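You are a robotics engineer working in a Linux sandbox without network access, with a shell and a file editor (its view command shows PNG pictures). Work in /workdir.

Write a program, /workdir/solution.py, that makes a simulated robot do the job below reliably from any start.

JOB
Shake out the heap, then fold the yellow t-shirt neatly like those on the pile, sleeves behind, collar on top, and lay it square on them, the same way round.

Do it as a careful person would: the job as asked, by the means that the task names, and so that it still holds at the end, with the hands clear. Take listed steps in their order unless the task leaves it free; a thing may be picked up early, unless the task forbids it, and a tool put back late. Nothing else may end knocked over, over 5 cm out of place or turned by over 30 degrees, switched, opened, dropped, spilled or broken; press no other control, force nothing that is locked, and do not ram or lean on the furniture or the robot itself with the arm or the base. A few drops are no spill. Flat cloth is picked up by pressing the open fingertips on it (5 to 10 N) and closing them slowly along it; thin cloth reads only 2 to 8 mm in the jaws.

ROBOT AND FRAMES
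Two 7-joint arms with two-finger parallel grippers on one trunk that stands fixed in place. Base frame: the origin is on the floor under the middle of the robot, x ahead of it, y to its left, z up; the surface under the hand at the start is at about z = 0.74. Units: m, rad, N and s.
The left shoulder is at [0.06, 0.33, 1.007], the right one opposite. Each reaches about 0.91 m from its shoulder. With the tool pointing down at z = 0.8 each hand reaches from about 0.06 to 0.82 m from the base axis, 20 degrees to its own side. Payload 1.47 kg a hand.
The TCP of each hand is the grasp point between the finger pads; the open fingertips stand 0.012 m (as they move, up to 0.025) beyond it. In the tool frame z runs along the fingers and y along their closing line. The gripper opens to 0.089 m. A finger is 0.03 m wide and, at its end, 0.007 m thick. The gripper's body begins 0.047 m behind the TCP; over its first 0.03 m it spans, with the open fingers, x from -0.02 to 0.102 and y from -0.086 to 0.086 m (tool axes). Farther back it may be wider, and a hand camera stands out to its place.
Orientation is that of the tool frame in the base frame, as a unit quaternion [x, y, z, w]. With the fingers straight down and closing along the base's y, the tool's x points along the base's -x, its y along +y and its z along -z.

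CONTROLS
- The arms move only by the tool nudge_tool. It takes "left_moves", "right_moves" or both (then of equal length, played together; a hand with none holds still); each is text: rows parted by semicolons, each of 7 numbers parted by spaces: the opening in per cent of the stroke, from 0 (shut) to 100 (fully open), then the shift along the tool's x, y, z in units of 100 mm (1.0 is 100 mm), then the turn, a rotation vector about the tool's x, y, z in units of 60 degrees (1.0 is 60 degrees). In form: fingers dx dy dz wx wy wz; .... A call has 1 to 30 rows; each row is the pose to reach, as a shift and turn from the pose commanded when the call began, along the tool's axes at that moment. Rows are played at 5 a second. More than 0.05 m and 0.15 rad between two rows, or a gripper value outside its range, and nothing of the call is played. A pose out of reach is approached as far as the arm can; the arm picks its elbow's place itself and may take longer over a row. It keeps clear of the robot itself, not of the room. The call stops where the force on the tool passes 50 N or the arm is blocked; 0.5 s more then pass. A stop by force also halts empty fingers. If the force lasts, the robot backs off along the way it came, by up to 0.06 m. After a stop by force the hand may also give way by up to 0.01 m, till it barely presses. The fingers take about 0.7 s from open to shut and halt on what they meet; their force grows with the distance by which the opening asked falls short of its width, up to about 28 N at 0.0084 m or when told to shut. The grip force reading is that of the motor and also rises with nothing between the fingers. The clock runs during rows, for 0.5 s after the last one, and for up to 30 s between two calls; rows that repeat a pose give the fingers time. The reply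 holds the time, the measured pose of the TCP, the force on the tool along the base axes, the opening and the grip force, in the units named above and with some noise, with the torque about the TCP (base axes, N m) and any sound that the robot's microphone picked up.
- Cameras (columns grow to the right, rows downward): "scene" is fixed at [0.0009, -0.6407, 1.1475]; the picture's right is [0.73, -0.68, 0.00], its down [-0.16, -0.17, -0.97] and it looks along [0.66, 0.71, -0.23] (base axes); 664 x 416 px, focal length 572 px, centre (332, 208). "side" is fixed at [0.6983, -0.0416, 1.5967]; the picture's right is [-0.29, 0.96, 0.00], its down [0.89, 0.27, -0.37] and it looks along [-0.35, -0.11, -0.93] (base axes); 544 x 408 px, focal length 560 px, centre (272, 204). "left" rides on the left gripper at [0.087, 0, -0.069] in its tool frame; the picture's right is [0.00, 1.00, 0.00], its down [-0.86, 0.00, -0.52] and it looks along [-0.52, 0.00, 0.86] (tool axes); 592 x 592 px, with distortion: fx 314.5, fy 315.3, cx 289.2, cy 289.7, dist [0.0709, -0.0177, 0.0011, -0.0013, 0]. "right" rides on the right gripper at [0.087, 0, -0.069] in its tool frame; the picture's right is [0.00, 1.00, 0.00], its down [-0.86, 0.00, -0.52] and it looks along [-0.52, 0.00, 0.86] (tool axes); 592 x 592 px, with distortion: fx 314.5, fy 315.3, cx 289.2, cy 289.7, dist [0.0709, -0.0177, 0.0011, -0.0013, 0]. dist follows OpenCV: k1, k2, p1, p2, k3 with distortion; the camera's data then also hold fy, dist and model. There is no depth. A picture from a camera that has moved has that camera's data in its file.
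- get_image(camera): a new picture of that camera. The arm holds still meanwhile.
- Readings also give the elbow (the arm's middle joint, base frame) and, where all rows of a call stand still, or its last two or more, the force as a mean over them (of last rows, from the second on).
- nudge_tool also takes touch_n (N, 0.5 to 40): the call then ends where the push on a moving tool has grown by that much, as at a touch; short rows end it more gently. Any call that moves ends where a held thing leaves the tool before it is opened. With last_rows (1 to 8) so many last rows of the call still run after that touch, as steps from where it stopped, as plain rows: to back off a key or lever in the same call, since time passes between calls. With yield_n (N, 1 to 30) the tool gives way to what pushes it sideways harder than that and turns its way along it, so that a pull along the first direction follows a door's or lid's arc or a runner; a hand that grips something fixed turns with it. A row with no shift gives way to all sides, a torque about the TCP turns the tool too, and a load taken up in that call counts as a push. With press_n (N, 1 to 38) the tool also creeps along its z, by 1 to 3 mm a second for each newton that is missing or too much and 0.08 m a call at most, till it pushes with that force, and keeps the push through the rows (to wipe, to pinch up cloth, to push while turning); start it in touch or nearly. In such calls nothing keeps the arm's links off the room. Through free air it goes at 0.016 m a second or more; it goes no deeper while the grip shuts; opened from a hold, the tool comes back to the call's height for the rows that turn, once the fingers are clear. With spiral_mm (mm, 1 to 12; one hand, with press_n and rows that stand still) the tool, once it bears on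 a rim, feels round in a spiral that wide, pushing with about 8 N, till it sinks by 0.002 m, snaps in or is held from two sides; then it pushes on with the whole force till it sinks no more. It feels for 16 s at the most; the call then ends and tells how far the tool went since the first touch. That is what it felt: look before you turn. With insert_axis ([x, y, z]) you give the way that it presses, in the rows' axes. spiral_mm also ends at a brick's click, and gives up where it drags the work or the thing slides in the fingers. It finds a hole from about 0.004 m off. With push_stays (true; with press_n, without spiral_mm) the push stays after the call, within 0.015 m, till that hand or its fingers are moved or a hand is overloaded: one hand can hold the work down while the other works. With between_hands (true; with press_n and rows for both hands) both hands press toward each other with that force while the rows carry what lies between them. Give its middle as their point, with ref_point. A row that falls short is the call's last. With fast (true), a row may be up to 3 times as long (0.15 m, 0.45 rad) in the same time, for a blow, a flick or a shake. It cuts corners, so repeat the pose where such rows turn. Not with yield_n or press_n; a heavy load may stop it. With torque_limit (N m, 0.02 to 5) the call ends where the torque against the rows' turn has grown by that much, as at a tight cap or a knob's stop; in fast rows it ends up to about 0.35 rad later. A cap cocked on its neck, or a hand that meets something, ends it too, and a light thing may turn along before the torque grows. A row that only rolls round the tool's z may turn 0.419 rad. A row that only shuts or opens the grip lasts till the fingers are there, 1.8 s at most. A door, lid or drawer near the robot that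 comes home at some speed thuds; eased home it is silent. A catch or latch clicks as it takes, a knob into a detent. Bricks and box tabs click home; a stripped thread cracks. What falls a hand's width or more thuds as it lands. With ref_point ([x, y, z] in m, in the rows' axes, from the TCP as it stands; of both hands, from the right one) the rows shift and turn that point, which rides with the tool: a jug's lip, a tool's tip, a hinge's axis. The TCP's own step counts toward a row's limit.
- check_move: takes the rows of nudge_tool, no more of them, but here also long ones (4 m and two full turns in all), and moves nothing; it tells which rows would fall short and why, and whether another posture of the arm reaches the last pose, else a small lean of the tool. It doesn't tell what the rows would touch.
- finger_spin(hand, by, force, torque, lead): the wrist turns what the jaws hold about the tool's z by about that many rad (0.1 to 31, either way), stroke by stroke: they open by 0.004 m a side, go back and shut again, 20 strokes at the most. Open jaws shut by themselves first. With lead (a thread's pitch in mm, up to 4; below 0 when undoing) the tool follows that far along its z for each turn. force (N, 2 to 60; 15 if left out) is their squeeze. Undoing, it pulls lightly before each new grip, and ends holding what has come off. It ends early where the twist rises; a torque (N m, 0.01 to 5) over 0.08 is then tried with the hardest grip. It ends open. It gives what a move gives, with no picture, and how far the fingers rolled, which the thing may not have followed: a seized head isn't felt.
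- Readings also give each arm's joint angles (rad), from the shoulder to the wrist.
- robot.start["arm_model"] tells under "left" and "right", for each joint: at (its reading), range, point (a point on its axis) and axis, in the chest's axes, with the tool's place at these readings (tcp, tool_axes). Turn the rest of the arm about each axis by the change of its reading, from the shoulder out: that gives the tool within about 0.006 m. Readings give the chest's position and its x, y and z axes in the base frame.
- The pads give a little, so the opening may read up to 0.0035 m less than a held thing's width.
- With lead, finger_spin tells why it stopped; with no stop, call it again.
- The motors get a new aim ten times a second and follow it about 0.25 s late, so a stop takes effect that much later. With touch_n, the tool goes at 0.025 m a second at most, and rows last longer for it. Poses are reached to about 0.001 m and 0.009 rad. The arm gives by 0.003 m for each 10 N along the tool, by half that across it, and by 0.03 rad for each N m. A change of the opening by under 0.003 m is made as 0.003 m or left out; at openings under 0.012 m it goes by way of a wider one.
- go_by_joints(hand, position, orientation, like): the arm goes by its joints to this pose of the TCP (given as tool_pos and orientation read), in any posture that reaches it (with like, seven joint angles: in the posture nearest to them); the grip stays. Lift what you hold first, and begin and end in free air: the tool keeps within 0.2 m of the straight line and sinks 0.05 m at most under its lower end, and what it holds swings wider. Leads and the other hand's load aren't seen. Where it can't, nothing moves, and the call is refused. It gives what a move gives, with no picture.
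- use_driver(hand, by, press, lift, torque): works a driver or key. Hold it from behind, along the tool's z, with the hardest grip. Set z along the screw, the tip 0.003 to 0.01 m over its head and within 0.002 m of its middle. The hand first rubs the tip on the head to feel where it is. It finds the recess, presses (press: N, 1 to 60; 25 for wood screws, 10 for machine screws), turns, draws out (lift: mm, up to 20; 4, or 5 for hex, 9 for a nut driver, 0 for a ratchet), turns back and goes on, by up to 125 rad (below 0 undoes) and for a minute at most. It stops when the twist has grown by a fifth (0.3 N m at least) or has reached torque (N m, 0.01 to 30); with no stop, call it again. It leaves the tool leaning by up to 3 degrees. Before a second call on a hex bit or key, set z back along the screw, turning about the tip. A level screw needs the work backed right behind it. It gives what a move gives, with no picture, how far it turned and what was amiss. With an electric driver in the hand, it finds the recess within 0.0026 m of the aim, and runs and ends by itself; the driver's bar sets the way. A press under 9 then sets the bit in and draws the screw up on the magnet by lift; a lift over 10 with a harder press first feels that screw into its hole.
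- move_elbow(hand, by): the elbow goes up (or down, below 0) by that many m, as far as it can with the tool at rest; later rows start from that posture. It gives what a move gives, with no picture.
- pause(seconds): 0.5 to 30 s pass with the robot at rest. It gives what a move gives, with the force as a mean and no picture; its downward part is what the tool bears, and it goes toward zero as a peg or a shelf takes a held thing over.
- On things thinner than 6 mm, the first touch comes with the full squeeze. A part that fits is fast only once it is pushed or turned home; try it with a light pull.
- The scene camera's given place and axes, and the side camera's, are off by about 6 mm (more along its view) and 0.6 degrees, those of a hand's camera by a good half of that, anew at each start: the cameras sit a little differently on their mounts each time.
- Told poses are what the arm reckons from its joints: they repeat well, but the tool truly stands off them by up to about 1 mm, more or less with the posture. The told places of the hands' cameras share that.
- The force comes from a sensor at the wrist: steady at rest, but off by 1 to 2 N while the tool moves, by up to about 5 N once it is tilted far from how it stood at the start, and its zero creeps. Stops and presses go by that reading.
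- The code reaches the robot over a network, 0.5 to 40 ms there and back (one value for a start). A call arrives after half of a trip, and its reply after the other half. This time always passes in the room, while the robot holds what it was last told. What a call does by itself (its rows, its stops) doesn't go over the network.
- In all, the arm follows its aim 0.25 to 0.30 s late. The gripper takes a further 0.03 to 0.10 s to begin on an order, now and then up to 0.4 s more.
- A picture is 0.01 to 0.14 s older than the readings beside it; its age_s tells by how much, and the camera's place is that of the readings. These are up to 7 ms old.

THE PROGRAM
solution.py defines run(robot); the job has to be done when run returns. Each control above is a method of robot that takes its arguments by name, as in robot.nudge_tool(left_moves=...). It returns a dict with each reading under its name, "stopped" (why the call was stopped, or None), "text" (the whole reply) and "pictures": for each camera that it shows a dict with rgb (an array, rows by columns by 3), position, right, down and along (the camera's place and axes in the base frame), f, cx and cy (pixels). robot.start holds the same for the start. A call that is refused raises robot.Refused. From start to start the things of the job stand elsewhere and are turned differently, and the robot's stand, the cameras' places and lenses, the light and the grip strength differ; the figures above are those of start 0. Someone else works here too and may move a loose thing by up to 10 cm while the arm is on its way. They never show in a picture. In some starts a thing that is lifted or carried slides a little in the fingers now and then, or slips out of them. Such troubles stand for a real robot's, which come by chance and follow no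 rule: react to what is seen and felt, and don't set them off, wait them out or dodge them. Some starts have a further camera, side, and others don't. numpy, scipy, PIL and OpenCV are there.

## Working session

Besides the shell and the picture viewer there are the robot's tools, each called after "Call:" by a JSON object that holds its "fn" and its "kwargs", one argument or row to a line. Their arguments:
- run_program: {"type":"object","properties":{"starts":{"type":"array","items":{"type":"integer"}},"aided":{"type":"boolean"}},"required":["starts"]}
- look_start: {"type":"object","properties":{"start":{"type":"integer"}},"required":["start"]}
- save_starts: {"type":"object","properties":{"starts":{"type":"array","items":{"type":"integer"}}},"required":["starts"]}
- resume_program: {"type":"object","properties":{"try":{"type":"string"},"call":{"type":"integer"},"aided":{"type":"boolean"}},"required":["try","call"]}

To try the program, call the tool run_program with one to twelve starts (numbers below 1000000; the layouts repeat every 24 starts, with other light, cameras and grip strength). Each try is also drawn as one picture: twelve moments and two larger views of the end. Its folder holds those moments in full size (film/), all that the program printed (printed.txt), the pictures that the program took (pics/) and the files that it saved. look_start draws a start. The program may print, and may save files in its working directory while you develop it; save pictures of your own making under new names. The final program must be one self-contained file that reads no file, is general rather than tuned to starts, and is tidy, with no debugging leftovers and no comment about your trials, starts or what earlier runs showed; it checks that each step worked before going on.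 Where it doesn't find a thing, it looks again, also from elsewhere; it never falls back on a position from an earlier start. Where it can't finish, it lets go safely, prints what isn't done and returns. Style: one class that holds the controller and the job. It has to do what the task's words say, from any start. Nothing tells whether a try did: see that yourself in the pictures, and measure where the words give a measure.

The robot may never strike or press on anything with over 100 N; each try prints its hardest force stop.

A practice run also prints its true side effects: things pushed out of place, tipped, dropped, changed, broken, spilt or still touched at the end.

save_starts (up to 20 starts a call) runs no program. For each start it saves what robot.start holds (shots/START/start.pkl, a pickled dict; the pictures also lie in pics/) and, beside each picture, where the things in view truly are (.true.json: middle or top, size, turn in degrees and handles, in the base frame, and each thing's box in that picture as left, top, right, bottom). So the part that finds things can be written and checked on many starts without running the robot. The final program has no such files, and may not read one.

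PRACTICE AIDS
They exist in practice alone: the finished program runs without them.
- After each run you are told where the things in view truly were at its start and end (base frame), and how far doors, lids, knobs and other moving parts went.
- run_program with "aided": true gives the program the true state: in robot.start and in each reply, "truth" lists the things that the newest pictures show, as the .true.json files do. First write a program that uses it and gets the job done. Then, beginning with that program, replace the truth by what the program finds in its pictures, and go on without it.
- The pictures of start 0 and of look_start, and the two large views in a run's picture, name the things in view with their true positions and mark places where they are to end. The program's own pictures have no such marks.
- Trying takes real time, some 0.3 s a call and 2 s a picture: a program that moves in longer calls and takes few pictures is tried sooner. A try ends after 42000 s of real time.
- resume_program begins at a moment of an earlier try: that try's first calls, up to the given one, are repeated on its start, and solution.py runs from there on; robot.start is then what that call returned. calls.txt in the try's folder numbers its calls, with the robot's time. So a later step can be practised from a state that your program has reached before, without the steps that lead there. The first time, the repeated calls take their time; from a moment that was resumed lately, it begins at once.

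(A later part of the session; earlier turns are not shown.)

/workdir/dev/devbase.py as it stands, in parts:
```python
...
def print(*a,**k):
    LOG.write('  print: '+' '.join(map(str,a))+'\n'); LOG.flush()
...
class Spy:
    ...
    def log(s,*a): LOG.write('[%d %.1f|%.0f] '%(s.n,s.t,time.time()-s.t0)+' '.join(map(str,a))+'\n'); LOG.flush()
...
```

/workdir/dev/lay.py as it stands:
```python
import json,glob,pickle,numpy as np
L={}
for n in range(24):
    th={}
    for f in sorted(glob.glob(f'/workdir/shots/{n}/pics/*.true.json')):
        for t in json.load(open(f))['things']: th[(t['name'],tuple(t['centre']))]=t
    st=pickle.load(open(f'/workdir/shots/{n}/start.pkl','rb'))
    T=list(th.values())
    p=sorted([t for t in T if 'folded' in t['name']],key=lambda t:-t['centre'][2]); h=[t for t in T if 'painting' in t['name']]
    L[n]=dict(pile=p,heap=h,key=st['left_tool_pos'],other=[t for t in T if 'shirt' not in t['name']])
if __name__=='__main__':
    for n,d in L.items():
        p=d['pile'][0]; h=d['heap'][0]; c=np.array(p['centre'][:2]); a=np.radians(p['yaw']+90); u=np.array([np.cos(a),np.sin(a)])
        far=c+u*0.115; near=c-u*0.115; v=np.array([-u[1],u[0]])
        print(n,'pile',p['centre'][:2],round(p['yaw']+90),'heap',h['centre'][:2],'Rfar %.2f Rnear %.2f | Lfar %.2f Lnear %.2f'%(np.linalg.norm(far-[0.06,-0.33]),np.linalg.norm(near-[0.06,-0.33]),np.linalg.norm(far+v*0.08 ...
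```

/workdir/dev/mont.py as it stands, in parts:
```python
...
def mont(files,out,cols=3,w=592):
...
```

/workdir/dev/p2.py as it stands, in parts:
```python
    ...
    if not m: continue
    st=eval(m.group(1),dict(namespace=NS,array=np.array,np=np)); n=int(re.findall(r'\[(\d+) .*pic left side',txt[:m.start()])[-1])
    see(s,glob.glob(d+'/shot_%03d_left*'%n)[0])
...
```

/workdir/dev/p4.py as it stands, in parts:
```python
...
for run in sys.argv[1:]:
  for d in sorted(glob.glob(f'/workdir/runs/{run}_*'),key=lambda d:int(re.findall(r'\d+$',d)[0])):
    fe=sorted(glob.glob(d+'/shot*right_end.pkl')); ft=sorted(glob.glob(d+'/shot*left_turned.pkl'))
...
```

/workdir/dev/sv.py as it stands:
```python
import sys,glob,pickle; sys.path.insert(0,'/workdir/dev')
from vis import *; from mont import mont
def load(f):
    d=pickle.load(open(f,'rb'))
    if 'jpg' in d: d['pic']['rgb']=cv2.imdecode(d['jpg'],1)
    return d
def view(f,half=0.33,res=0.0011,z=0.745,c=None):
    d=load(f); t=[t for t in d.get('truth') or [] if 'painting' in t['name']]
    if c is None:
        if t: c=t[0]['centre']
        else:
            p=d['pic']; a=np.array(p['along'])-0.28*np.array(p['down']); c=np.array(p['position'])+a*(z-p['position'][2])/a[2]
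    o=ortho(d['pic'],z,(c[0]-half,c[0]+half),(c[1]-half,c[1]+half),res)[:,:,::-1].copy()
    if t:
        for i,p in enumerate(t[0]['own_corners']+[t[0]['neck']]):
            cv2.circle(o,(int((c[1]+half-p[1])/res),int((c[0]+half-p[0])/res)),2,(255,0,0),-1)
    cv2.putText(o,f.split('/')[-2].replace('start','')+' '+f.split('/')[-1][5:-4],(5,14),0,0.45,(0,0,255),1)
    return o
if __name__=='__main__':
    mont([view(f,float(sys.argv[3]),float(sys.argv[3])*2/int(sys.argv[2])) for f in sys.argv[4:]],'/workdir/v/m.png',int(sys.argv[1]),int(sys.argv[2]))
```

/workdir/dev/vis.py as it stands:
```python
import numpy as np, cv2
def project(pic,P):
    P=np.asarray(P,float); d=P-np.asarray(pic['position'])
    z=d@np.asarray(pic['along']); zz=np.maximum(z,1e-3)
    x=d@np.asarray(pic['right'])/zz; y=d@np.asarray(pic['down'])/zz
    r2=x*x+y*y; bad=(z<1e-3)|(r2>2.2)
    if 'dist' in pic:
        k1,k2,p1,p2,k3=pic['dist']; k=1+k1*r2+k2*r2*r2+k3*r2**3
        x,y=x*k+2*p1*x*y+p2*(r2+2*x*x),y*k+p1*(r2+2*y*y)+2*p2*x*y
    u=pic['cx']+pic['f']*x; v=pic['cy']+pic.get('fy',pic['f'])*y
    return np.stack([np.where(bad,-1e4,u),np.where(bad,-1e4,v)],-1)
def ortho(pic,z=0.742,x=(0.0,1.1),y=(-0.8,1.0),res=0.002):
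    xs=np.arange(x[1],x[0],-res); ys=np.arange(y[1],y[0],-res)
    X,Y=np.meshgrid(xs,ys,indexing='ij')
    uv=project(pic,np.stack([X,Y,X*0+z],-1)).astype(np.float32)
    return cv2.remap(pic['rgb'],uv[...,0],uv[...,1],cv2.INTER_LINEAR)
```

```bash
cd /workdir/dev; awk '/def take_sides/,/def lies_square/' job_021.py; echo ------; awk '/def take_sides/,/def lies_square/' job_022.py; for n in 177 190 179; do awk '/print: sides/{p=1} p' ../runs/023_start$n/log.txt | cut -c1-250 | sed -n '1p;7,12p'; done
```

```text
    def take_sides(self, packet, along, attempt):
        """Pinch all layers of the packet at both sides; half of the hands' distance and their middle, or None."""
        catch, tilt = self.P['scatch'] + 0.004 * attempt, self.P['stilt']
        grips, sides = {}, {}
        for hand in HANDS:
            aside = SIDE[hand] * self.across(packet.up)
            sides[hand] = SIDE[hand] * (self.extent(self.mask, self.in_frame(packet, along), aside, np.linspace(-0.015, 0.015, 7)) - catch)
            grips[hand] = self.grip(hand, self.in_frame(packet, along, sides[hand]), aside, packet.up,
                                    opening=(catch + 0.018) / STROKE, tilt=tilt)
        self.facing, self.splay = dict.fromkeys(HANDS, 0.0), dict.fromkeys(HANDS, tilt)
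        print('sides', sides, [grip.cost for grip in grips.values()])
        return sides if self.pinch(grips, 0.012) else None

    def stack(self, packet):
        """Carry the packet by its sides and lay it on the pile, the fold first."""
        P = self.P
        for attempt in range(4):
            self.look_at_pile()
            drop = P['share'] * packet.length
            sides = self.take_sides(packet, drop, attempt)
            if sides:
                break
            packet = self.look_at_packet(self.in_frame(packet, 0.12), packet.up)
        else:
            raise RuntimeError('the folded shirt would not be taken')
        pile, top = self.pile, self.pile_top
        half, middle = (sides['left'] - sides['right']) / 2 + P['taut'], (sides['left'] + sides['right']) / 2
        start = SimpleNamespace(origin=self.in_frame(packet, 0.0, middle), up=packet.up)
        goal = SimpleNamespace(origin=pile.centre + (P['ahead'] - packet.length / 2) * pile.up + middle * self.across(pile.up), up=pile.up)
        pitch = P['pitch']
        self.carry(self.pair(start, half, [(drop - 0.004, TABLE + 0.04, pitch / 2), (0.75 * drop, TABLE + 0.6 * drop, pitch),
                                           (0.5 * drop, top + drop + 0.03, pitch)]), 0.15)
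        self.carry(self.pair(goal, half, [(0.4 * drop, top + drop + 0.02, pitch)]), 0.2, 2)
        self.hook()
        self.carry(self.pair(goal, half, [(0.45 * drop, top + 0.85 * drop, pitch), (0.75 * drop, top + 0.55 * drop, pitch),
                                          (0.97 * drop, top + 0.035, pitch), (drop, top + 0.014, 0.0)]), 0.1)
        self.hook()
        self.let_go(HANDS, {hand: 0.03 * SIDE[hand] * self.across(goal.up) for hand in HANDS}, 40.0)

    # ---- the job ----

    def fold_and_stack(self, place):
        for _ in range(self.P['rounds']):
            try:
                strip = self.bring_in_reach(self.fold_sides(self.spread(place)))
                self.stack(self.turn_round(self.fold_half(strip)))
                return
            except RuntimeError as trouble:
                print(f'Starting over: {trouble}.')
                self.put_down()
                place = self.in_frame(self.area, 0.2)
        raise LookupError('the shirt is not folded and not on the pile')

    def work(self):
        try:
            place = self.locate(self.survey())
            self.calibrate('right', self.pile.centre, 1.2, self.pile_top)
            self.look_at_pile()
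            self.fold_and_stack(place)
        except (LookupError, self.robot.Refused) as trouble:
            print(f'Not done: {trouble}.')
            self.put_down()
        self.travel({hand: self.parked(hand) for hand in HANDS})
------
    def take_sides(self, packet, along, attempt):
        """Pinch all layers of the packet at both sides; for each hand its place across the packet, or None."""
        catch, tilt = 0.033 + 0.005 * attempt, 0.38
        grips, sides = {}, {}
        for hand in HANDS:
            aside = SIDE[hand] * self.across(packet.up)
            sides[hand] = SIDE[hand] * (self.extent(self.mask, self.in_frame(packet, along), aside, np.linspace(-0.015, 0.015, 7)) - catch)
            grips[hand] = self.grip(hand, self.in_frame(packet, along, sides[hand]), aside, packet.up,
                                    opening=(catch + 0.018) / STROKE, tilt=tilt)
        self.facing, self.splay = dict.fromkeys(HANDS, 0.0), dict.fromkeys(HANDS, tilt)
        return sides if self.take(grips, 0.012, 0.005) else None

    def stack(self, packet):
        """Carry the packet by its sides and lay it on the pile, the fold first."""
        for attempt in range(3):
            self.look_at_pile()
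            drop = 0.7 * packet.length
            sides = self.take_sides(packet, drop, attempt)
            if sides:
                break
            packet = self.look_at_packet(self.in_frame(packet, 0.12), packet.up)
        else:
            raise RuntimeError('the folded shirt would not be taken')
        pile, top = self.pile, self.pile_top
        half, middle = (sides['left'] - sides['right']) / 2 + 0.004, (sides['left'] + sides['right']) / 2
        start = SimpleNamespace(origin=self.in_frame(packet, 0.0, middle), up=packet.up)
        goal = SimpleNamespace(origin=pile.centre - packet.length / 2 * pile.up + middle * self.across(pile.up), up=pile.up)
        self.carry(self.pair(start, half, [(drop - 0.004, TABLE + 0.04), (0.75 * drop, TABLE + 0.6 * drop),
                                           (0.5 * drop, top + drop + 0.03)]), 0.15)
        self.carry(self.pair(goal, half, [(0.4 * drop, top + drop + 0.02)]), 0.2, 2)
        self.carry(self.pair(goal, half, [(0.45 * drop, top + 0.85 * drop), (0.75 * drop, top + 0.55 * drop),
                                          (0.97 * drop, top + 0.04), (drop, top + 0.021)]), 0.1)
        self.let_go(HANDS, {hand: 0.03 * SIDE[hand] * self.across(goal.up) for hand in HANDS}, 40.0)

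    def lies_square(self):
  print: sides (namespace(origin=array([0.31201181, 0.1045063 ]), up=array([ 0.9998871 , -0.01502613]), half=np.float64(0.0905), length=np.float64(0.224)), np.float64(0.1568), 0)
[149 278.1|3448]   . nudge 4 {'press_n': 7} L[0.470 0.190 0.771] F[-1.6, 2.7, 6.3] g0.0512/1 q(0.0 0.2 0.2 2.4 0.7 0.5 -0.4) R[0.467 0.015 0.772] F[-2.3, -3.9, 6.2] g0.0516/2 q(0.4 0.4 0.3 2.2 0.5 0.4 0.2)
[150 280.8|3534]   . nudge 11 {'press_n': 7} L[0.471 0.165 0.769] F[0.1, 2.4, 6.5] g0.0076/10 q(0.1 0.3 0.2 2.4 0.7 0.5 -0.4) R[0.469 0.038 0.770] F[-0.2, -2.7, 4.9] g0.0084/12 q(0.4 0.5 0.3 2.1 0.5 0.3 0.2)
[151 284.1|3654]   . nudge 10  L[0.392 0.177 0.989] F[0.3, -0.8, 0.3] g0.0068/8 q(0.0 -0.4 0.2 2.4 0.5 1.1 -0.0) R[0.389 0.028 0.989] F[0.0, 0.0, -0.4] g0.0080/11 q(0.4 -0.1 0.3 2.2 0.4 0.9 0.5)
[152 287.5|3763]   . nudge 14  L[0.491 -0.248 0.978] F[0.6, -0.8, 0.6] g0.0068/7 q(0.6 0.7 0.4 1.2 -0.1 0.9 1.2) R[0.530 -0.391 0.979] F[-0.4, -0.1, -0.4] g0.0080/11 q(-0.0 0.2 -0.3 1.8 0.4 1.4 -0.7)
[153 290.4|3842]   . nudge 11  L[0.581 -0.223 0.823] F[0.6, -0.3, 0.6] g0.0068/8 q(0.6 1.0 0.4 1.1 -0.1 0.7 1.1) R[0.619 -0.367 0.823] F[-0.3, -0.2, 0.0] g0.0080/10 q(-0.0 0.6 -0.2 1.6 0.5 1.1 -0.7)
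[154 292.5|3874]   . nudge 5  L[0.574 -0.194 0.873] F[0.0, 0.0, 0.6] g0.0360/0 q(0.5 0.8 0.4 1.3 -0.1 0.8 1.1) R[0.627 -0.397 0.873] F[0.0, -0.3, -0.5] g0.0360/0 q(-0.1 0.6 -0.2 1.5 0.5 1.3 -0.7)
  print: sides (namespace(origin=array([0.3392612 , 0.15327672]), up=array([ 0.99391438, -0.11015538]), half=np.float64(0.094), length=np.float64(0.21500000000000002)), np.float64(0.12255), 0)
[143 268.8|3288]   . nudge 4 {'press_n': 7} L[0.472 0.233 0.771] F[-1.5, 2.8, 5.6] g0.0511/1 q(-0.2 0.3 0.3 2.4 0.6 0.6 -0.5) R[0.451 0.048 0.773] F[-2.6, -3.3, 6.7] g0.0517/1 q(0.6 0.4 0.1 2.2 0.7 0.3 0.2)
[144 271.6|3372]   . nudge 11 {'press_n': 7} L[0.471 0.209 0.770] F[0.4, 2.7, 7.3] g0.0068/13 q(-0.2 0.3 0.4 2.4 0.6 0.5 -0.5) R[0.455 0.072 0.770] F[-0.9, -2.6, 6.1] g0.0076/13 q(0.7 0.5 0.1 2.1 0.6 0.3 0.3)
[145 273.9|3459]   . nudge 9  L[0.407 0.226 0.955] F[0.2, -0.9, -0.4] g0.0065/11 q(-0.2 -0.4 0.3 2.4 0.5 1.1 -0.3) R[0.391 0.067 0.954] F[0.0, 0.8, -1.3] g0.0072/12 q(0.8 -0.0 0.0 2.2 0.4 0.7 0.7)
[146 277.7|3583]   . nudge 15  L[0.704 -0.141 0.941] F[-0.2, -0.4, -0.4] g0.0065/12 q(0.4 1.0 0.3 0.8 0.1 0.9 0.5) R[0.708 -0.300 0.943] F[0.0, 0.5, -0.8] g0.0072/12 q(0.1 0.7 -0.3 1.2 0.6 1.4 -0.3)
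[147 279.9|3665]   . nudge 8  L[0.771 -0.139 0.815] F[-0.2, -0.1, 1.5] g0.0065/11 q(0.4 1.3 0.4 0.8 0.1 0.3 0.2) R[0.780 -0.303 0.821] F[-0.1, -0.1, -0.7] g0.0072/12 q(0.0 1.1 -0.2 0.8 0.6 1.3 -0.2)
[148 281.7|3713]   . nudge 5  L[0.772 -0.110 0.864] F[0.1, -0.5, 0.1] g0.0352/0 q(0.3 1.1 0.5 1.0 0.2 0.3 0.2) R[0.778 -0.333 0.871] F[-0.1, 0.2, -0.8] g0.0352/0 q(-0.0 1.1 -0.2 0.8 0.6 1.4 -0.3)
  print: sides (namespace(origin=array([0.37882449, 0.14605979]), up=array([0.99821988, 0.05964114]), half=np.float64(0.0945), length=np.float64(0.221)), np.float64(0.1547), 0)
[172 291.6|3562]   . nudge 4 {'press_n': 7} L[0.527 0.248 0.771] F[-2.2, 2.8, 5.8] g0.0516/1 q(-0.3 0.4 0.4 2.3 0.4 0.5 -0.3) R[0.540 0.063 0.772] F[-2.0, -2.9, 6.1] g0.0516/2 q(0.4 0.7 0.3 1.8 0.3 0.5 0.3)
[173 294.9|3667]   . nudge 11 {'press_n': 7} L[0.529 0.224 0.770] F[-1.2, 2.9, 7.0] g0.0081/11 q(-0.3 0.4 0.4 2.3 0.5 0.5 -0.2) R[0.539 0.088 0.770] F[0.5, -2.0, 6.4] g0.0072/7 q(0.4 0.7 0.3 1.7 0.3 0.5 0.3)
[174 297.5|3760]   . nudge 10  L[0.451 0.229 0.985] F[-0.2, -1.5, -0.6] g0.0075/10 q(-0.4 -0.3 0.4 2.3 0.5 1.1 -0.2) R[0.461 0.069 0.986] F[0.3, 2.0, -0.7] g0.0069/7 q(0.4 0.2 0.3 1.9 0.3 0.9 0.5)
[175 300.8|3842]   . nudge 13  L[0.518 -0.172 0.976] F[0.2, -1.2, -0.2] g0.0072/9 q(0.3 0.6 0.6 1.5 -0.2 0.9 1.2) R[0.565 -0.325 0.975] F[-0.5, 1.8, -0.7] g0.0069/7 q(-0.1 0.2 -0.0 1.7 0.4 1.4 -0.5)
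[176 304.3|3911]   . nudge 11  L[0.606 -0.145 0.822] F[0.2, -1.1, 0.3] g0.0072/10 q(0.3 0.9 0.5 1.3 -0.2 0.7 1.0) R[0.652 -0.298 0.822] F[-0.5, 1.5, 0.3] g0.0069/7 q(-0.1 0.7 0.0 1.5 0.4 1.1 -0.6)
[177 306.3|3936]   . nudge 5  L[0.597 -0.116 0.872] F[-0.3, 0.2, -0.1] g0.0351/0 q(0.2 0.8 0.6 1.5 -0.2 0.7 1.0) R[0.661 -0.328 0.872] F[-0.6, 0.1, -0.4] g0.0357/0 q(-0.1 0.7 -0.0 1.4 0.4 1.3 -0.6)
```

```bash
cd /workdir/dev; cat e13.py | cut -c1-260; grep -n "pitch" job_021.py head*.py 2>/dev/null| cut -c1-220; grep -h "pic .* \(hook\|hang\|slid\)" ../runs/021_start12[015]/log.txt | cut -c1-260; ls ../runs/021_start120 | tail -12; cat hang2.py
```

```text
KEYS=@KEYS@
ORDER=[0,1,2,3,5,8,10,12,13,14,19,20]
class Dev(ShirtFolder):
    def hook(s):
        s.robot.tag='hang'; s.robot.get_image(camera='scene')
    def picture(s,hand):
        f=sys._getframe(1); names=[]
        while f: names.append(f.f_code.co_name); f=f.f_back
        for key,tag in (('overview','over'),('calibrate','cal'),('look_at_pile','pile'),('spread','lay'),('fold_side','side'),('bring_in_reach','moved'),('turn_round','turned'),('stack','again'),('look_at_packet','half'),('fold_half','side'),('work','end')):
            if key in names: s.robot.tag=tag; break
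        return super().picture(hand)
    def survey(s):
        r=super().survey(); print(s.near_edge,s.left_edge,s.pile,s.area)
        n=min(KEYS,key=lambda n:np.linalg.norm(np.array(KEYS[n])-s.pile.centre)); i=ORDER.index(n) if n in ORDER else n%12
        s.P=dict(rounds=1,hem_in=0.003,sleeve_in=[0.003,0.007][i//3%2],drag=6.,catch=0.033,over=0.037,sweep=[0.02,0.03][i%2],scatch=0.033,stilt=0.38,taut=0.004,ahead=0.0,share=[0.66,0.74][i//2%2],pitch=[0.0,0.3][(i+i//4)%2])
        s.P.update(dict(zip(('force','open','along'),[(3.5,100.,0),(8.,65.,0),(4.,70.,0),(4.,100.,1),(4.,75.,1),(2.5,80.,0)][i%6])))
        print('layout',n,i,s.P); return r
    def work(s):
        super().work()
        print(s.camera_error,s.pile); s.view_from('right',s.pile.centre,1.2,0.25,0.8); s.robot.get_image(camera='scene')
job_021.py:204:    def holding(self, hand, frame, along, side, z, pitch=0.0):
job_021.py:207:                         pitch * frame.up - SIDE[hand] * self.splay[hand] * self.across(frame.up))
job_021.py:504:        pitch = P['pitch']
job_021.py:505:        self.carry(self.pair(start, half, [(drop - 0.004, TABLE + 0.04, pitch / 2), (0.75 * drop, TABLE + 0.6 * drop, pitch),
job_021.py:506:                                           (0.5 * drop, top + drop + 0.03, pitch)]), 0.15)
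job_021.py:507:        self.carry(self.pair(goal, half, [(0.4 * drop, top + drop + 0.02, pitch)]), 0.2, 2)
job_021.py:509:        self.carry(self.pair(goal, half, [(0.45 * drop, top + 0.85 * drop, pitch), (0.75 * drop, top + 0.55 * drop, pitch),
job_021.py:510:                                          (0.97 * drop, top + 0.035, pitch), (drop, top + 0.014, 0.0)]), 0.1)
[152 292.8|4788]   pic scene hang [0.663 -0.287 0.918 0.636 -0.343 0.918 0.552 -0.307 0.899 0.550 -0.271 0.902] [0.655 -0.325 0.925] 0.19 0.969 [0.500 -0.395 0.626 -0.406 0.663 -0.234 0.497 -0.222]
[154 295.8|4900]   pic scene hang [0.750 -0.298 0.793 0.719 -0.354 0.793 0.619 -0.319 0.795 0.617 -0.282 0.791] [0.738 -0.336 0.797] 0.23 0.836 [0.534 -0.400 0.707 -0.420 0.749 -0.249 0.563 -0.227]
[158 282.5|4945]   pic scene hang [0.629 -0.095 0.938 0.611 -0.151 0.935 0.524 -0.116 0.873 0.538 -0.153 0.924] [0.634 -0.144 0.946] 0.18 0.975 [0.443 -0.155 0.590 -0.202 0.631 -0.045 0.513 -0.004]
[160 285.5|5045]   pic scene hang [0.708 -0.121 0.795 0.688 -0.175 0.791 0.570 -0.134 0.799 0.613 -0.179 0.798] [0.710 -0.167 0.789] 0.24 0.824 [0.496 -0.183 0.672 -0.230 0.713 -0.068 0.548 -0.013]
[152 274.2|4527]   pic scene hang [0.729 -0.150 0.957 0.692 -0.216 0.951 0.644 -0.146 0.913 0.619 -0.186 0.926] [0.721 -0.169 0.956] 0.16 0.985 [0.580 -0.236 0.687 -0.249 0.744 -0.102 0.620 -0.051]
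[154 277.6|4665]   pic scene hang [0.820 -0.182 0.794 0.781 -0.245 0.790 0.721 -0.167 0.796 0.703 -0.213 0.805] [0.811 -0.196 0.798] 0.26 0.831 [0.595 -0.240 0.780 -0.281 0.834 -0.131 0.652 -0.058]
shot_072_left_side.pkl
shot_083_left_side.pkl
shot_096_left_side.pkl
shot_107_left_side.pkl
shot_121_left_half.pkl
shot_138_left_turned.pkl
shot_142_right_pile.pkl
shot_152_scene_hang.pkl
shot_154_scene_hang.pkl
shot_161_right_end.pkl
shot_162_scene_end.pkl
solution.py
# all 'hang' pictures of these starts (scene or side), cropped round the hands
import sys,glob,pickle,cv2,numpy as np
run,cam,px,w0=sys.argv[1],sys.argv[2],int(sys.argv[3]),float(sys.argv[4]); rows=[]
for n in sys.argv[5:]:
    ims=[]
    for f in sorted(glob.glob(f'/workdir/runs/{run}_start{n}/shot*_{cam}_*.pkl')):
        q=pickle.load(open(f,'rb')); im=cv2.imdecode(q['jpg'],1)[...,::-1]; p=q['pic']
        t=[t for t in q['truth'] if 'painting' in t['name']]
        c=np.array(t[0]['centre']) if t else (np.array(q['state']['left_tool_pos'])+q['state']['right_tool_pos'])/2
        r=c-p['position']; d=r@p['along']; u=p['cx']+p['f']*(r@p['right'])/d; v=p['cy']+p['f']*(r@p['down'])/d; w=p['f']*w0/d; k=px/2/w
        o=cv2.warpAffine(np.ascontiguousarray(im),np.array([[k,0,px/2-k*u],[0,k,px/2-k*v]]),(px,px),flags=cv2.INTER_CUBIC)
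        cv2.putText(o,n+' '+q['tag'],(3,14),0,0.5,(0,0,255),1); ims.append(o)
    if ims: rows.append(ims)
m=max(map(len,rows)); cv2.imwrite('/workdir/v/m.png',np.vstack([np.hstack(r+[np.zeros((px,px,3),np.uint8)]*(m-len(r))) for r in rows]))
```

```bash
cd /workdir/dev; cat > sc.py <<'E'
# last scene/side pictures, cropped round the shirt
import sys,glob,pickle,cv2,re,numpy as np
from sv import mont
run,px,w0,cols=sys.argv[1],int(sys.argv[2]),float(sys.argv[3]),int(sys.argv[4]); pat=sys.argv[5]; ims=[]
for n in sys.argv[6:] or sorted((re.findall(r'\d+$',d)[0] for d in glob.glob(f'/workdir/runs/{run}_*')),key=int):
    for f in sorted(glob.glob(f'/workdir/runs/{run}_start{n}/shot*_{pat}.pkl')):
        q=pickle.load(open(f,'rb')); im=cv2.imdecode(q['jpg'],1)[...,::-1]; p=q['pic']
        t=[t for t in q['truth'] if 'painting' in t['name']]
        if not t: continue
        c=np.array(t[0]['centre'])
        r=c-p['position']; d=r@p['along']; u=p['cx']+p['f']*(r@p['right'])/d; v=p['cy']+p['f']*(r@p['down'])/d; w=p['f']*w0/d; k=px/2/w
        if not(0<u<im.shape[1] and 0<v<im.shape[0]): continue
        o=cv2.warpAffine(np.ascontiguousarray(im),np.array([[k,0,px/2-k*u],[0,k,px/2-k*v]]),(px,px),flags=cv2.INTER_CUBIC)
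        cv2.putText(o,n+' '+q['tag'],(3,14),0,0.5,(0,0,255),1); ims.append(o)
print(len(ims)); mont(ims,'/workdir/v/m.png',cols,px)
E
python3 sc.py 023 440 0.17 4 scene_end
```

```text
7
```

View /workdir/v/m.png

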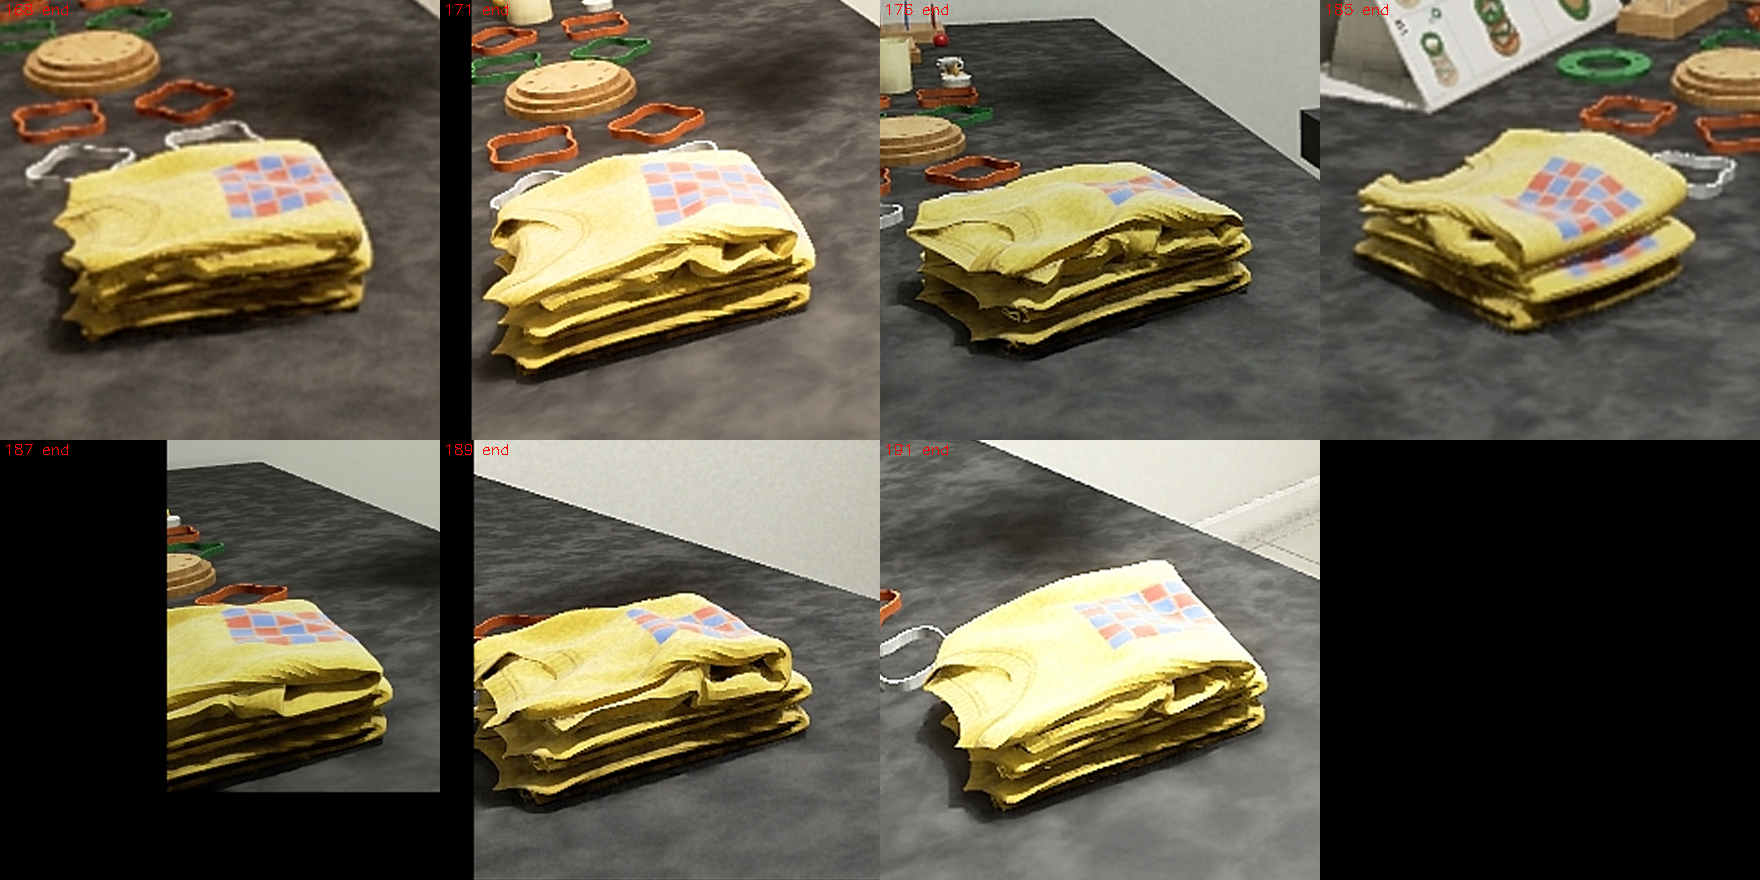

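```bash
cd /workdir/dev; cat > p5.py <<'E'
# half fold: sideways place of neck and hem in the strip's frame, before and after
import sys,glob,re; sys.path.insert(0,'/workdir/dev')
from sv import *
for run in sys.argv[1:]:
  for d in sorted(glob.glob(f'/workdir/runs/{run}_*'),key=lambda d:int(re.findall(r'\d+$',d)[0])):
    L=open(d+'/log.txt').read().split('\n')
    i=[k for k,l in enumerate(L) if 'print: shoulders' in l]
    if not i: continue
    i=i[0]; v=[float(x) for x in re.findall(r'-?\d+\.\d*(?:e-?\d+)?',L[i].replace('float64',''))]; o,u,half,ln=np.array(v[:2]),np.array(v[2:4]),v[4],v[5]; w=np.array([-u[1],u[0]])
    def tr(l):
        g=re.findall(r'\[([-\d. ]+)\]',l)[:2]; P=np.array(g[0].split(),float).reshape(4,3)[:,:2]; n=np.array(g[1].split(),float)[:2]
        return (np.r_[P,[n]]-o)@np.c_[u,w]
    b=tr([l for l in L[:i] if 'pic left' in l][-1]); a=tr([l for l in L[i:] if 'pic left half' in l][0])
    sg=[l.split('sgrip')[1] for l in L[i:i+6] if 'sgrip' in l]
    print(d[-3:],'len %.3f neck %.3f %+.3f -> %+.3f %+.3f  hem %+.3f %+.3f -> %+.3f %+.3f | slide %+.3f |'%(ln,*b[4],*a[4],*b[:2].mean(0),*a[:2].mean(0),a[4,1]-b[4,1]-(a[:2].mean(0)-b[:2].mean(0))[1]),' '.join(s.replace('spot','').replace('dist','').replace('left 0','L').replace('right 0','R') for s in sg))
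E
python3 p5.py 023 022
```

```text
168 len 0.436 neck 0.425 -0.009 -> -0.032 -0.009  hem +0.012 -0.003 -> -0.016 -0.004 | slide +0.001 |  L  [0.399 0.050] lean -0.18 turn 0.45  0.70   R  [0.392 -0.050] lean 0.39 turn -0.45  0.75 
171 len 0.436 neck 0.425 -0.001 -> -0.020 -0.008  hem +0.012 -0.004 -> -0.006 -0.002 | slide -0.009 |  L  [0.401 0.050] lean -0.13 turn 0.75  0.69   R  [0.399 -0.056] lean 0.45 turn -0.15  0.77 inward
176 len 0.441 neck 0.425 -0.010 -> -0.035 -0.007  hem +0.013 -0.001 -> -0.014 -0.006 | slide +0.008 |  L  [0.396 0.057] lean -0.08 turn -0.60  0.66   R  [0.403 -0.053] lean 0.72 turn -0.15  0.84 inward
177 len 0.439 neck 0.428 -0.007 -> -0.037 -0.007  hem +0.010 -0.007 -> -0.010 -0.004 | slide -0.003 |  L  [0.396 0.064] lean -0.10 turn 0.00  0.66   R  [0.401 -0.055] lean 0.39 turn -0.45  0.75 
179 len 0.444 neck 0.430 +0.012 -> -0.031 +0.006  hem +0.015 -0.004 -> -0.003 -0.004 | slide -0.005 |  L  [0.405 0.052] lean -0.26 turn 0.60  0.70   R  [0.408 -0.050] lean 0.47 turn -0.30  0.77 inward
180 len 0.438 neck 0.424 +0.002 -> -0.030 -0.001  hem +0.013 +0.009 -> -0.013 +0.003 | slide +0.003 |  L  [0.402 0.052] lean -0.39 turn 0.45  0.74   R  [0.396 -0.061] lean 0.19 turn -0.30  0.69 
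185 len 0.438 neck 0.426 -0.003 -> -0.028 -0.001  hem +0.014 -0.008 -> -0.008 -0.005 | slide -0.000 |  L  [0.404 0.055] lean -0.24 turn 0.45  0.70   R  [0.402 -0.050] lean 0.42 turn -0.45  0.76 
186 len 0.442 neck 0.428 +0.007 -> -0.019 +0.006  hem +0.011 -0.006 -> -0.000 -0.008 | slide +0.000 |  L  [0.403 0.058] lean -0.09 turn 0.45  0.68   R  [0.405 -0.050] lean 0.44 turn -0.30  0.76 inward
187 len 0.442 neck 0.428 +0.003 -> -0.027 +0.005  hem +0.015 -0.002 -> -0.005 -0.004 | slide +0.004 |  L  [0.403 0.050] lean -0.26 turn 0.60  0.70   R  [0.406 -0.050] lean 0.66 turn -0.45  0.81 inward
189 len 0.440 neck 0.427 -0.003 -> -0.020 +0.013  hem +0.012 -0.007 -> +0.001 -0.005 | slide +0.014 |  L  [0.403 0.052] lean -0.26 turn 0.60  0.71   R  [0.403 -0.051] lean 0.40 turn -0.30  0.75 
190 len 0.440 neck 0.425 +0.001 -> -0.021 -0.007  hem +0.007 -0.004 -> -0.015 -0.003 | slide -0.009 |  L  [0.408 0.050] lean -0.23 turn 0.60  0.70   R  [0.395 -0.061] lean 0.36 turn -0.15  0.74 inward
191 len 0.445 neck 0.432 +0.002 -> -0.029 +0.003  hem +0.018 -0.002 -> +0.005 -0.001 | slide -0.001 |  L  [0.412 0.051] lean -0.35 turn 0.60  0.74   R  [0.405 -0.050] lean 0.37 turn -0.75  0.77 
146 len 0.441 neck 0.425 -0.006 -> -0.030 -0.013  hem +0.011 -0.004 -> -0.019 -0.004 | slide -0.007 |  L  [0.399 0.065] lean -0.10 turn 0.00  0.63   R  [0.392 -0.068] lean 0.36 turn 0.00  0.78 inward
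147 len 0.440 neck 0.428 -0.005 -> -0.032 -0.010  hem +0.017 -0.002 -> -0.008 -0.002 | slide -0.005 |  L  [0.405 0.050] lean -0.22 turn 0.75  0.70   R  [0.400 -0.061] lean 0.38 turn -0.30  0.77 inward
148 len 0.436 neck 0.422 -0.004 -> -0.020 -0.005  hem +0.015 -0.005 -> -0.009 -0.001 | slide -0.005 |  L  [0.390 0.068] lean -0.10 turn 0.15  0.66   R  [0.394 -0.065] lean 0.45 turn -0.15  0.76 inward
150 len 0.438 neck 0.426 -0.008 -> -0.032 -0.007  hem +0.019 +0.002 -> -0.005 +0.001 | slide +0.003 |  L  [0.397 0.057] lean -0.24 turn 0.45  0.71   R  [0.401 -0.052] lean 0.48 turn -0.45  0.77 
151 len 0.441 neck 0.428 -0.005 -> -0.027 -0.002  hem +0.010 -0.006 -> -0.010 -0.003 | slide -0.000 |  L  [0.402 0.056] lean -0.24 turn 0.45  0.70   R  [0.405 -0.054] lean 0.39 turn -0.45  0.76 
154 len 0.440 neck 0.425 -0.001 -> -0.027 -0.011  hem +0.009 -0.004 -> -0.013 -0.007 | slide -0.007 |  L  [0.395 0.066] lean -0.10 turn 0.00  0.63   R  [0.395 -0.064] lean 0.30 turn 0.00  0.76 inward
156 len 0.444 neck 0.430 -0.001 -> -0.023 -0.001  hem +0.013 +0.003 -> -0.009 +0.006 | slide -0.003 |  L  [0.410 0.056] lean -0.36 turn 0.45  0.74   R  [0.394 -0.067] lean 0.24 turn -0.45  0.71 
159 len 0.441 neck 0.430 -0.000 -> -0.029 +0.005  hem +0.017 +0.005 -> +0.002 +0.005 | slide +0.006 |  L  [0.403 0.060] lean -0.18 turn 0.45  0.70   R  [0.399 -0.062] lean 0.27 turn -0.45  0.73 
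160 len 0.432 neck 0.426 +0.010 -> -0.028 +0.011  hem +0.010 -0.003 -> -0.011 -0.003 | slide +0.001 |  L  [0.393 0.050] lean -0.21 turn 0.45  0.68   R  [0.390 -0.056] lean 0.47 turn -0.30  0.77 inward
163 len 0.443 neck 0.430 -0.000 -> -0.023 -0.000  hem +0.011 +0.005 -> -0.007 +0.004 | slide +0.001 |  L  [0.406 0.054] lean -0.23 turn 0.60  0.71   R  [0.407 -0.054] lean 0.45 turn -0.45  0.77 
166 len 0.431 neck 0.419 +0.009 -> -0.005 +0.009  hem +0.010 -0.001 -> -0.008 -0.002 | slide +0.002 |  L  [0.398 0.058] lean -0.25 turn 0.30  0.69   R  [0.393 -0.050] lean 0.31 turn -0.30  0.72 
```

```bash
cd /workdir; for d in runs/023_*; do echo -n "${d: -3} near "; grep -m1 -o "print: 0\.[0-9]\{3\}" $d/log.txt | cut -c8- | tr '\n' ' '; grep -m1 "print: shoulders" $d/log.txt | cut -c20-130; done; sed -n '/print: shoulders/,/pic left half/p' runs/023_start180/log.txt | cut -c1-260; cat dev/fake.py
```

```text
168 near 0.262 namespace(origin=array([0.33017635, 0.06861169]), up=array([0.999966  , 0.00824587]), half=np.float64(0.0885), 
171 near 0.262 namespace(origin=array([0.33500279, 0.25444606]), up=array([ 0.96047648, -0.27836114]), half=np.float64(0.084),
176 near namespace(origin=array([0.33218254, 0.44610306]), up=array([ 0.9155325 , -0.40224402]), half=np.float64(0.0885)
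177 near 0.198 namespace(origin=array([0.3068566 , 0.10350726]), up=array([0.9999915 , 0.00412217]), half=np.float64(0.0865000
179 near 0.258 namespace(origin=array([0.33360777, 0.18956747]), up=array([ 0.98114614, -0.19326729]), half=np.float64(0.091),
180 near namespace(origin=array([ 0.32404712, -0.04359219]), up=array([ 0.9998124 , -0.01936917]), half=np.float64(0.089
185 near 0.254 namespace(origin=array([0.32804248, 0.11694656]), up=array([ 0.99826303, -0.05891457]), half=np.float64(0.0895)
186 near 0.196 namespace(origin=array([0.31186491, 0.17976886]), up=array([ 0.99080031, -0.13533201]), half=np.float64(0.086),
187 near 0.298 namespace(origin=array([0.34755138, 0.20587517]), up=array([ 0.9934079 , -0.11463307]), half=np.float64(0.088),
189 near namespace(origin=array([0.33364915, 0.12951293]), up=array([ 0.98893003, -0.14838258]), half=np.float64(0.0895)
190 near 0.256 namespace(origin=array([0.32527036, 0.16136167]), up=array([ 0.9837768 , -0.17939681]), half=np.float64(0.089),
191 near 0.308 namespace(origin=array([0.3530611, 0.0425694]), up=array([0.99995535, 0.0094502 ]), half=np.float64(0.0935), le
  print: shoulders namespace(origin=array([ 0.32404712, -0.04359219]), up=array([ 0.9998124 , -0.01936917]), half=np.float64(0.0895), length=np.float64(0.43800000000000006))
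  print: sgrip left 0 spot [0.402 0.052] lean -0.39 turn 0.45 dist 0.74 
  print: sgrip right 0 spot [0.396 -0.061] lean 0.19 turn -0.30 dist 0.69 
[109 206.6|2421]   . go_by 1 {'hand': 'left', 'like': '[0.305 0.300 0.000 1.800 0.000 1.100 2.307]'} L[0.747 0.025 0.898] F[0.3, 0.0, 0.3] g0.0889/0 q(0.2 1.0 0.3 0.8 0.1 1.1 2.3)
[110 210.0|2428]   . go_by 1 {'hand': 'right', 'like': '[0.217 0.300 0.000 1.800 0.000 1.100 2.107]'} R[0.743 -0.127 0.897] F[0.8, -0.1, -0.4] g0.0889/0 q(0.2 1.0 0.1 0.8 0.1 1.3 2.1)
[111 210.7|2429]   . nudge 1 {'fast': True} L[0.746 0.026 0.899] F[-0.3, -0.2, 0.1] g0.0548/0 q(0.2 1.0 0.3 0.8 0.1 1.1 2.3) R[0.742 -0.128 0.897] F[0.6, -0.1, -0.3] g0.0548/0 q(0.2 1.0 0.1 0.8 0.1 1.3 2.1)
[112 212.7|2451]   . nudge 3  L[0.747 0.025 0.785] F[-0.3, 0.0, 0.4] g0.0548/0 q(0.2 1.1 0.3 0.9 0.1 0.9 2.2) R[0.744 -0.126 0.783] F[0.4, 0.0, -0.1] g0.0548/0 q(0.2 1.1 0.1 0.9 0.1 1.1 2.1)
[113 214.0|2474]   . nudge 4 {'press_n': 7} L[0.749 0.020 0.773] F[-0.2, 0.0, 0.4] g0.0548/0 q(0.2 1.2 0.3 0.9 0.1 0.9 2.2) R[0.744 -0.124 0.770] F[0.4, 0.1, -0.2] g0.0548/0 q(0.2 1.1 0.1 0.9 0.1 1.1 2.1)
[114 215.3|2502]   . nudge 4 {'press_n': 7} L[0.752 0.018 0.768] F[-1.1, 1.9, 5.2] g0.0557/1 q(0.2 1.2 0.3 0.9 0.1 0.9 2.3) R[0.745 -0.123 0.766] F[0.0, -2.1, 5.3] g0.0557/1 q(0.2 1.1 0.1 0.9 0.1 1.1 2.1)
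[115 218.3|2584]   . nudge 12 {'press_n': 7} L[0.730 0.006 0.771] F[1.9, -0.1, 6.3] g0.0044/8 q(0.2 1.1 0.3 1.1 0.1 0.8 2.3) R[0.723 -0.115 0.770] F[2.6, -0.6, 6.6] g0.0035/5 q(0.2 1.0 0.1 1.1 0.1 1.0 2.1)
[116 223.8|2752]   . nudge 21  L[0.314 0.012 0.781] F[0.4, -0.7, 1.2] g0.0044/7 q(0.5 0.1 0.4 2.5 0.0 0.4 2.4) R[0.317 -0.107 0.782] F[0.5, 0.6, 0.8] g0.0035/5 q(0.4 -0.1 0.3 2.8 0.3 0.4 2.0)
[117 225.6|2813]   . nudge 4  L[0.289 0.013 0.831] F[-0.4, -0.3, 0.3] g0.0284/0 q(0.5 -0.1 0.5 2.6 0.2 0.6 2.3) R[0.292 -0.107 0.833] F[0.1, -0.3, -0.5] g0.0288/0 q(0.4 -0.3 0.3 2.8 0.3 0.6 2.1)
[118 226.4|2835]   . nudge 1 {'fast': True} L[0.289 0.012 0.891] F[-0.3, 0.2, 0.2] g0.0284/0 q(0.5 -0.2 0.4 2.5 0.2 0.8 2.3) R[0.294 -0.107 0.893] F[0.2, -0.6, -0.4] g0.0288/0 q(0.4 -0.5 0.3 2.7 0.3 0.8 2.1)
[119 229.9|2850]   . go_by 1 {'hand': 'right', 'like': '[-0.722 0.300 0.000 1.800 0.000 1.100 -0.322]'} R[0.360 -0.595 1.105] F[0.1, -0.3, 0.0] g0.0288/0 q(-0.7 -0.3 0.0 1.9 0.0 1.5 -0.3)
[120 232.1|2856]   . go_by 1 {'hand': 'left', 'like': '[1.025 0.300 0.000 1.800 0.000 1.100 1.025]'} L[0.361 -0.046 1.128] F[-0.6, -0.4, 0.4] g0.0284/0 q(1.1 -0.1 -0.0 1.8 -0.3 1.3 1.1)
[121 233.2|2858]   . nudge 3 {'fast': True} L[0.362 -0.045 1.128] F[0.1, 0.0, 0.0] g0.0889/0 q(1.1 -0.1 -0.0 1.8 -0.3 1.3 1.1) R[0.361 -0.593 1.104] F[0.3, 0.1, -0.2] g0.0889/0 q(-0.7 -0.3 0.0 1.9 -0.0 1.5 -0.3)
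[122 233.2|2859]   pic left half [0.315 -0.063 0.755 0.308 -0.018 0.753 0.417 0.003 0.754 0.434 -0.091 0.751] [0.294 -0.044 0.748] 0.26 0.78 [0.294 0.030 0.302 -0.127 0.491 -0.136 0.491 0.048]
from mock import *
import cv2,os,collections
from types import SimpleNamespace
from lay import L
EDGE={19:(.48,.306),0:(.33,.26),1:(.526,.2),12:(.23,.258),13:(.334,.306),14:(.534,.254),16:(.436,.26),2:(.674,.212),20:(.434,.208),3:(.534,.262),5:(.478,.216),8:(.736,.258),9:(.386,.208),10:(.68,.21),4:(.5,.21)}
PILE={14:((.77,-.16),28),22:((.70,-.30),-33)}
HEAP=np.array([(0,.125),(.03,.075),(.06,.08),(.085,0),(.06,-.07),(.035,-.09),(0,-.125),(-.09,-.05),(-.07,.02),(-.075,.07)])
def sym(p): p=np.array(p,float); return np.r_[p,p[::-1]*[1,-1]]
SH={'lay1':sym([(0,.16),(.25,.16),(.31,.24),(.3,.14)]),'lay2':sym([(0,.16),(.27,.16),(.265,.2),(.32,.245),(.385,.14),(.44,.055),(.425,0)]),
    'side':sym([(0,.09),(.42,.09),(.44,.055),(.425,0)]),'half':sym([(.22,.09),(.42,.09),(.44,.055),(.425,0)])}
SH['side1']=SH['side']; SH['lay3']=SH['lay4']=SH['lay2']
HF=sym([(0,.09),(.2,.12),(.27,.15),(.265,.2),(.32,.235),(.385,.14),(.44,.055),(.425,0)])
SH['hem-1']=np.r_[SH['lay2'][:7],HF[8:]]; SH['hem1']=HF; SH['side-1']=np.r_[HF[:8],SH['side'][4:]]
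class Fake(Mock):
    def __init__(s,n):
        super().__init__(n); s.n=n; d=L[n]
        s.pc,a=PILE[n] if n in PILE else (d['pile'][0]['centre'][:2],d['pile'][0]['yaw']+90); s.pc=np.array(s.pc); s.pa=np.radians(a)
        s.le,s.ne=EDGE.get(n,(s.pc[1]+0.68,0.25)); s.state_fn=None
    def shirt(s):
        tag=s.dev.robot.tag; D=s.dev; s.up=False; k=s.count
        if tag=='over' or k['shake_by_corners']==0:
            c=np.array(L[s.n]['heap'][0]['own_corners'])[2:,:2]; u=c[0]-c[1]; u/=np.linalg.norm(u); return c.mean(0)+[.01,0]+HEAP@np.array([[u[1],-u[0]],u])
        if k['shake_by_hem']==0: return D.in_frame(D.area,.03+SH['lay1'][:,0],SH['lay1'][:,1])
        if k['fold_over']<4:
            sh=SH[['lay2','hem-1','hem1','side-1','side1'][k['fold_over']]]; return D.in_frame(D.area,sh[:,0],sh[:,1])
        F=s.frame or D.area
        if k['take_shoulders']==0: return D.in_frame(F,SH['side'][:,0],SH['side'][:,1])
        if k['take_sides']==0:
            s.up=[D.in_frame(F,.17),F.up]; return D.in_frame(F,.44-SH['half'][:,0],SH['half'][:,1])
    def get_image(s,camera):
        if camera not in s.arm: return {'pictures':{camera:{'rgb':np.zeros((4,4,3),np.uint8)}}}
        x,R,_,_=s.arm[camera].fk(s.q[camera]); c,sn=np.cos(np.radians(31.2)),np.sin(np.radians(31.2))
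        p=dict(position=x+R@[.087,0,-.069],right=R@[0,1.,0],down=R@[-c,0,-sn],along=R@[-sn,0,c],f=314.5,cx=289.2,cy=289.7)
        def px(P,z):
            d=np.c_[P,np.full(len(P),z)]-p['position']; w=np.maximum(d@p['along'],.05); return np.int32(np.c_[p['cx']+p['f']*(d@p['right'])/w,p['cy']+p['f']*(d@p['down'])/w]*16)
        im=np.full((592,592,3),190,np.uint8); fill=lambda P,z,col:cv2.fillPoly(im,[px(np.array(P),z)],col,cv2.LINE_AA,4)
        fill([(s.ne,s.le),(1.1,s.le),(1.1,-.9),(s.ne,-.9)],.74,(100,100,100))
        sh=s.shirt()
        if sh is not None: fill(sh,.745,(235,220,110))
        M=np.array([[np.cos(s.pa),np.sin(s.pa)],[-np.sin(s.pa),np.cos(s.pa)]]); sq=np.array([(1,1),(1,-1),(-1,-1),(-1,1)])
        fill(s.pc+sq*[.11,.09]@M,.782,(235,220,110))
        for i in range(5):
            for j in range(5): fill(s.pc+(sq*.009+[-.056+(i-2)*.018,(j-2)*.018])@M,.782,(220,100,100) if (i+j)%2 else (120,140,220))
        if s.up:
            for i in range(5):
                for j in range(5): fill(s.dev.in_frame(SimpleNamespace(origin=s.up[0],up=s.up[1]),(i-2)*.018+sq[:,0]*.009,(j-2)*.018+sq[:,1]*.009),.745,(220,100,100) if (i+j)%2 else (120,140,220))
        p['rgb']=im; return {'pictures':{camera:p},'truth':None}
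def trial(n):
    os.makedirs('/tmp/mock/%d'%n,exist_ok=True); os.chdir('/tmp/mock/%d'%n); os.system('rm -f log.txt *.pkl')
    g={}; exec(compile(open('/workdir/solution.py').read(),'/workdir/solution.py','exec'),g); m=Fake(n)
    init=g['Dev'].__init__
    def hook(self,r): init(self,r); m.dev=self
    m.count=collections.Counter(); m.frame=None
    def counted(name):
        f=getattr(g['Dev'],name)
        def w(self,*a,**k):
            r=f(self,*a,**k); m.count[name]+=1
            if name=='drag':
                F=m.frame or self.area; t=a[2]/(1.05 if m.count['take_shoulders'] else 1); R=np.array([[np.cos(t),-np.sin(t)],[np.sin(t),np.cos(t)]])
                m.frame=SimpleNamespace(origin=a[1]+R@(F.origin-a[0]),up=R@F.up); g['print']('DRAG',a[0].round(2),a[1].round(2),round(a[2],2))
            return r
        setattr(g['Dev'],name,w)
    for name in('shake_by_corners','shake_by_hem','fold_over','take_shoulders','take_sides','drag'): counted(name)
    g['Dev'].__init__=hook; g['run'](m); txt=open('log.txt').read()
    a=getattr(m.dev,'area',None)
    return '%d t=%.0f calls=%d clear=%.3f %s area %s\n'%(n,m.t,m.calls,m.minclear,sorted(set(c for c,_ in m.note)),a and (a.origin.round(2),round(np.degrees(m.dev.bearing(a.up)))))+''.join(l[:200]+'\n' for l in txt.split('\n') if '>>' in l or 'Not done' in l or 'failed' in l or 'sgrip' in l or 'DRAG' in l)+(txt[txt.index('Traceback'):][-600:] if 'Traceback' in txt else '')
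if __name__=='__main__':
    from multiprocessing import Pool
    with Pool(2) as P:
        for r in P.imap(trial,[int(a) for a in sys.argv[1:]] or range(24)): print(r,end='')
```

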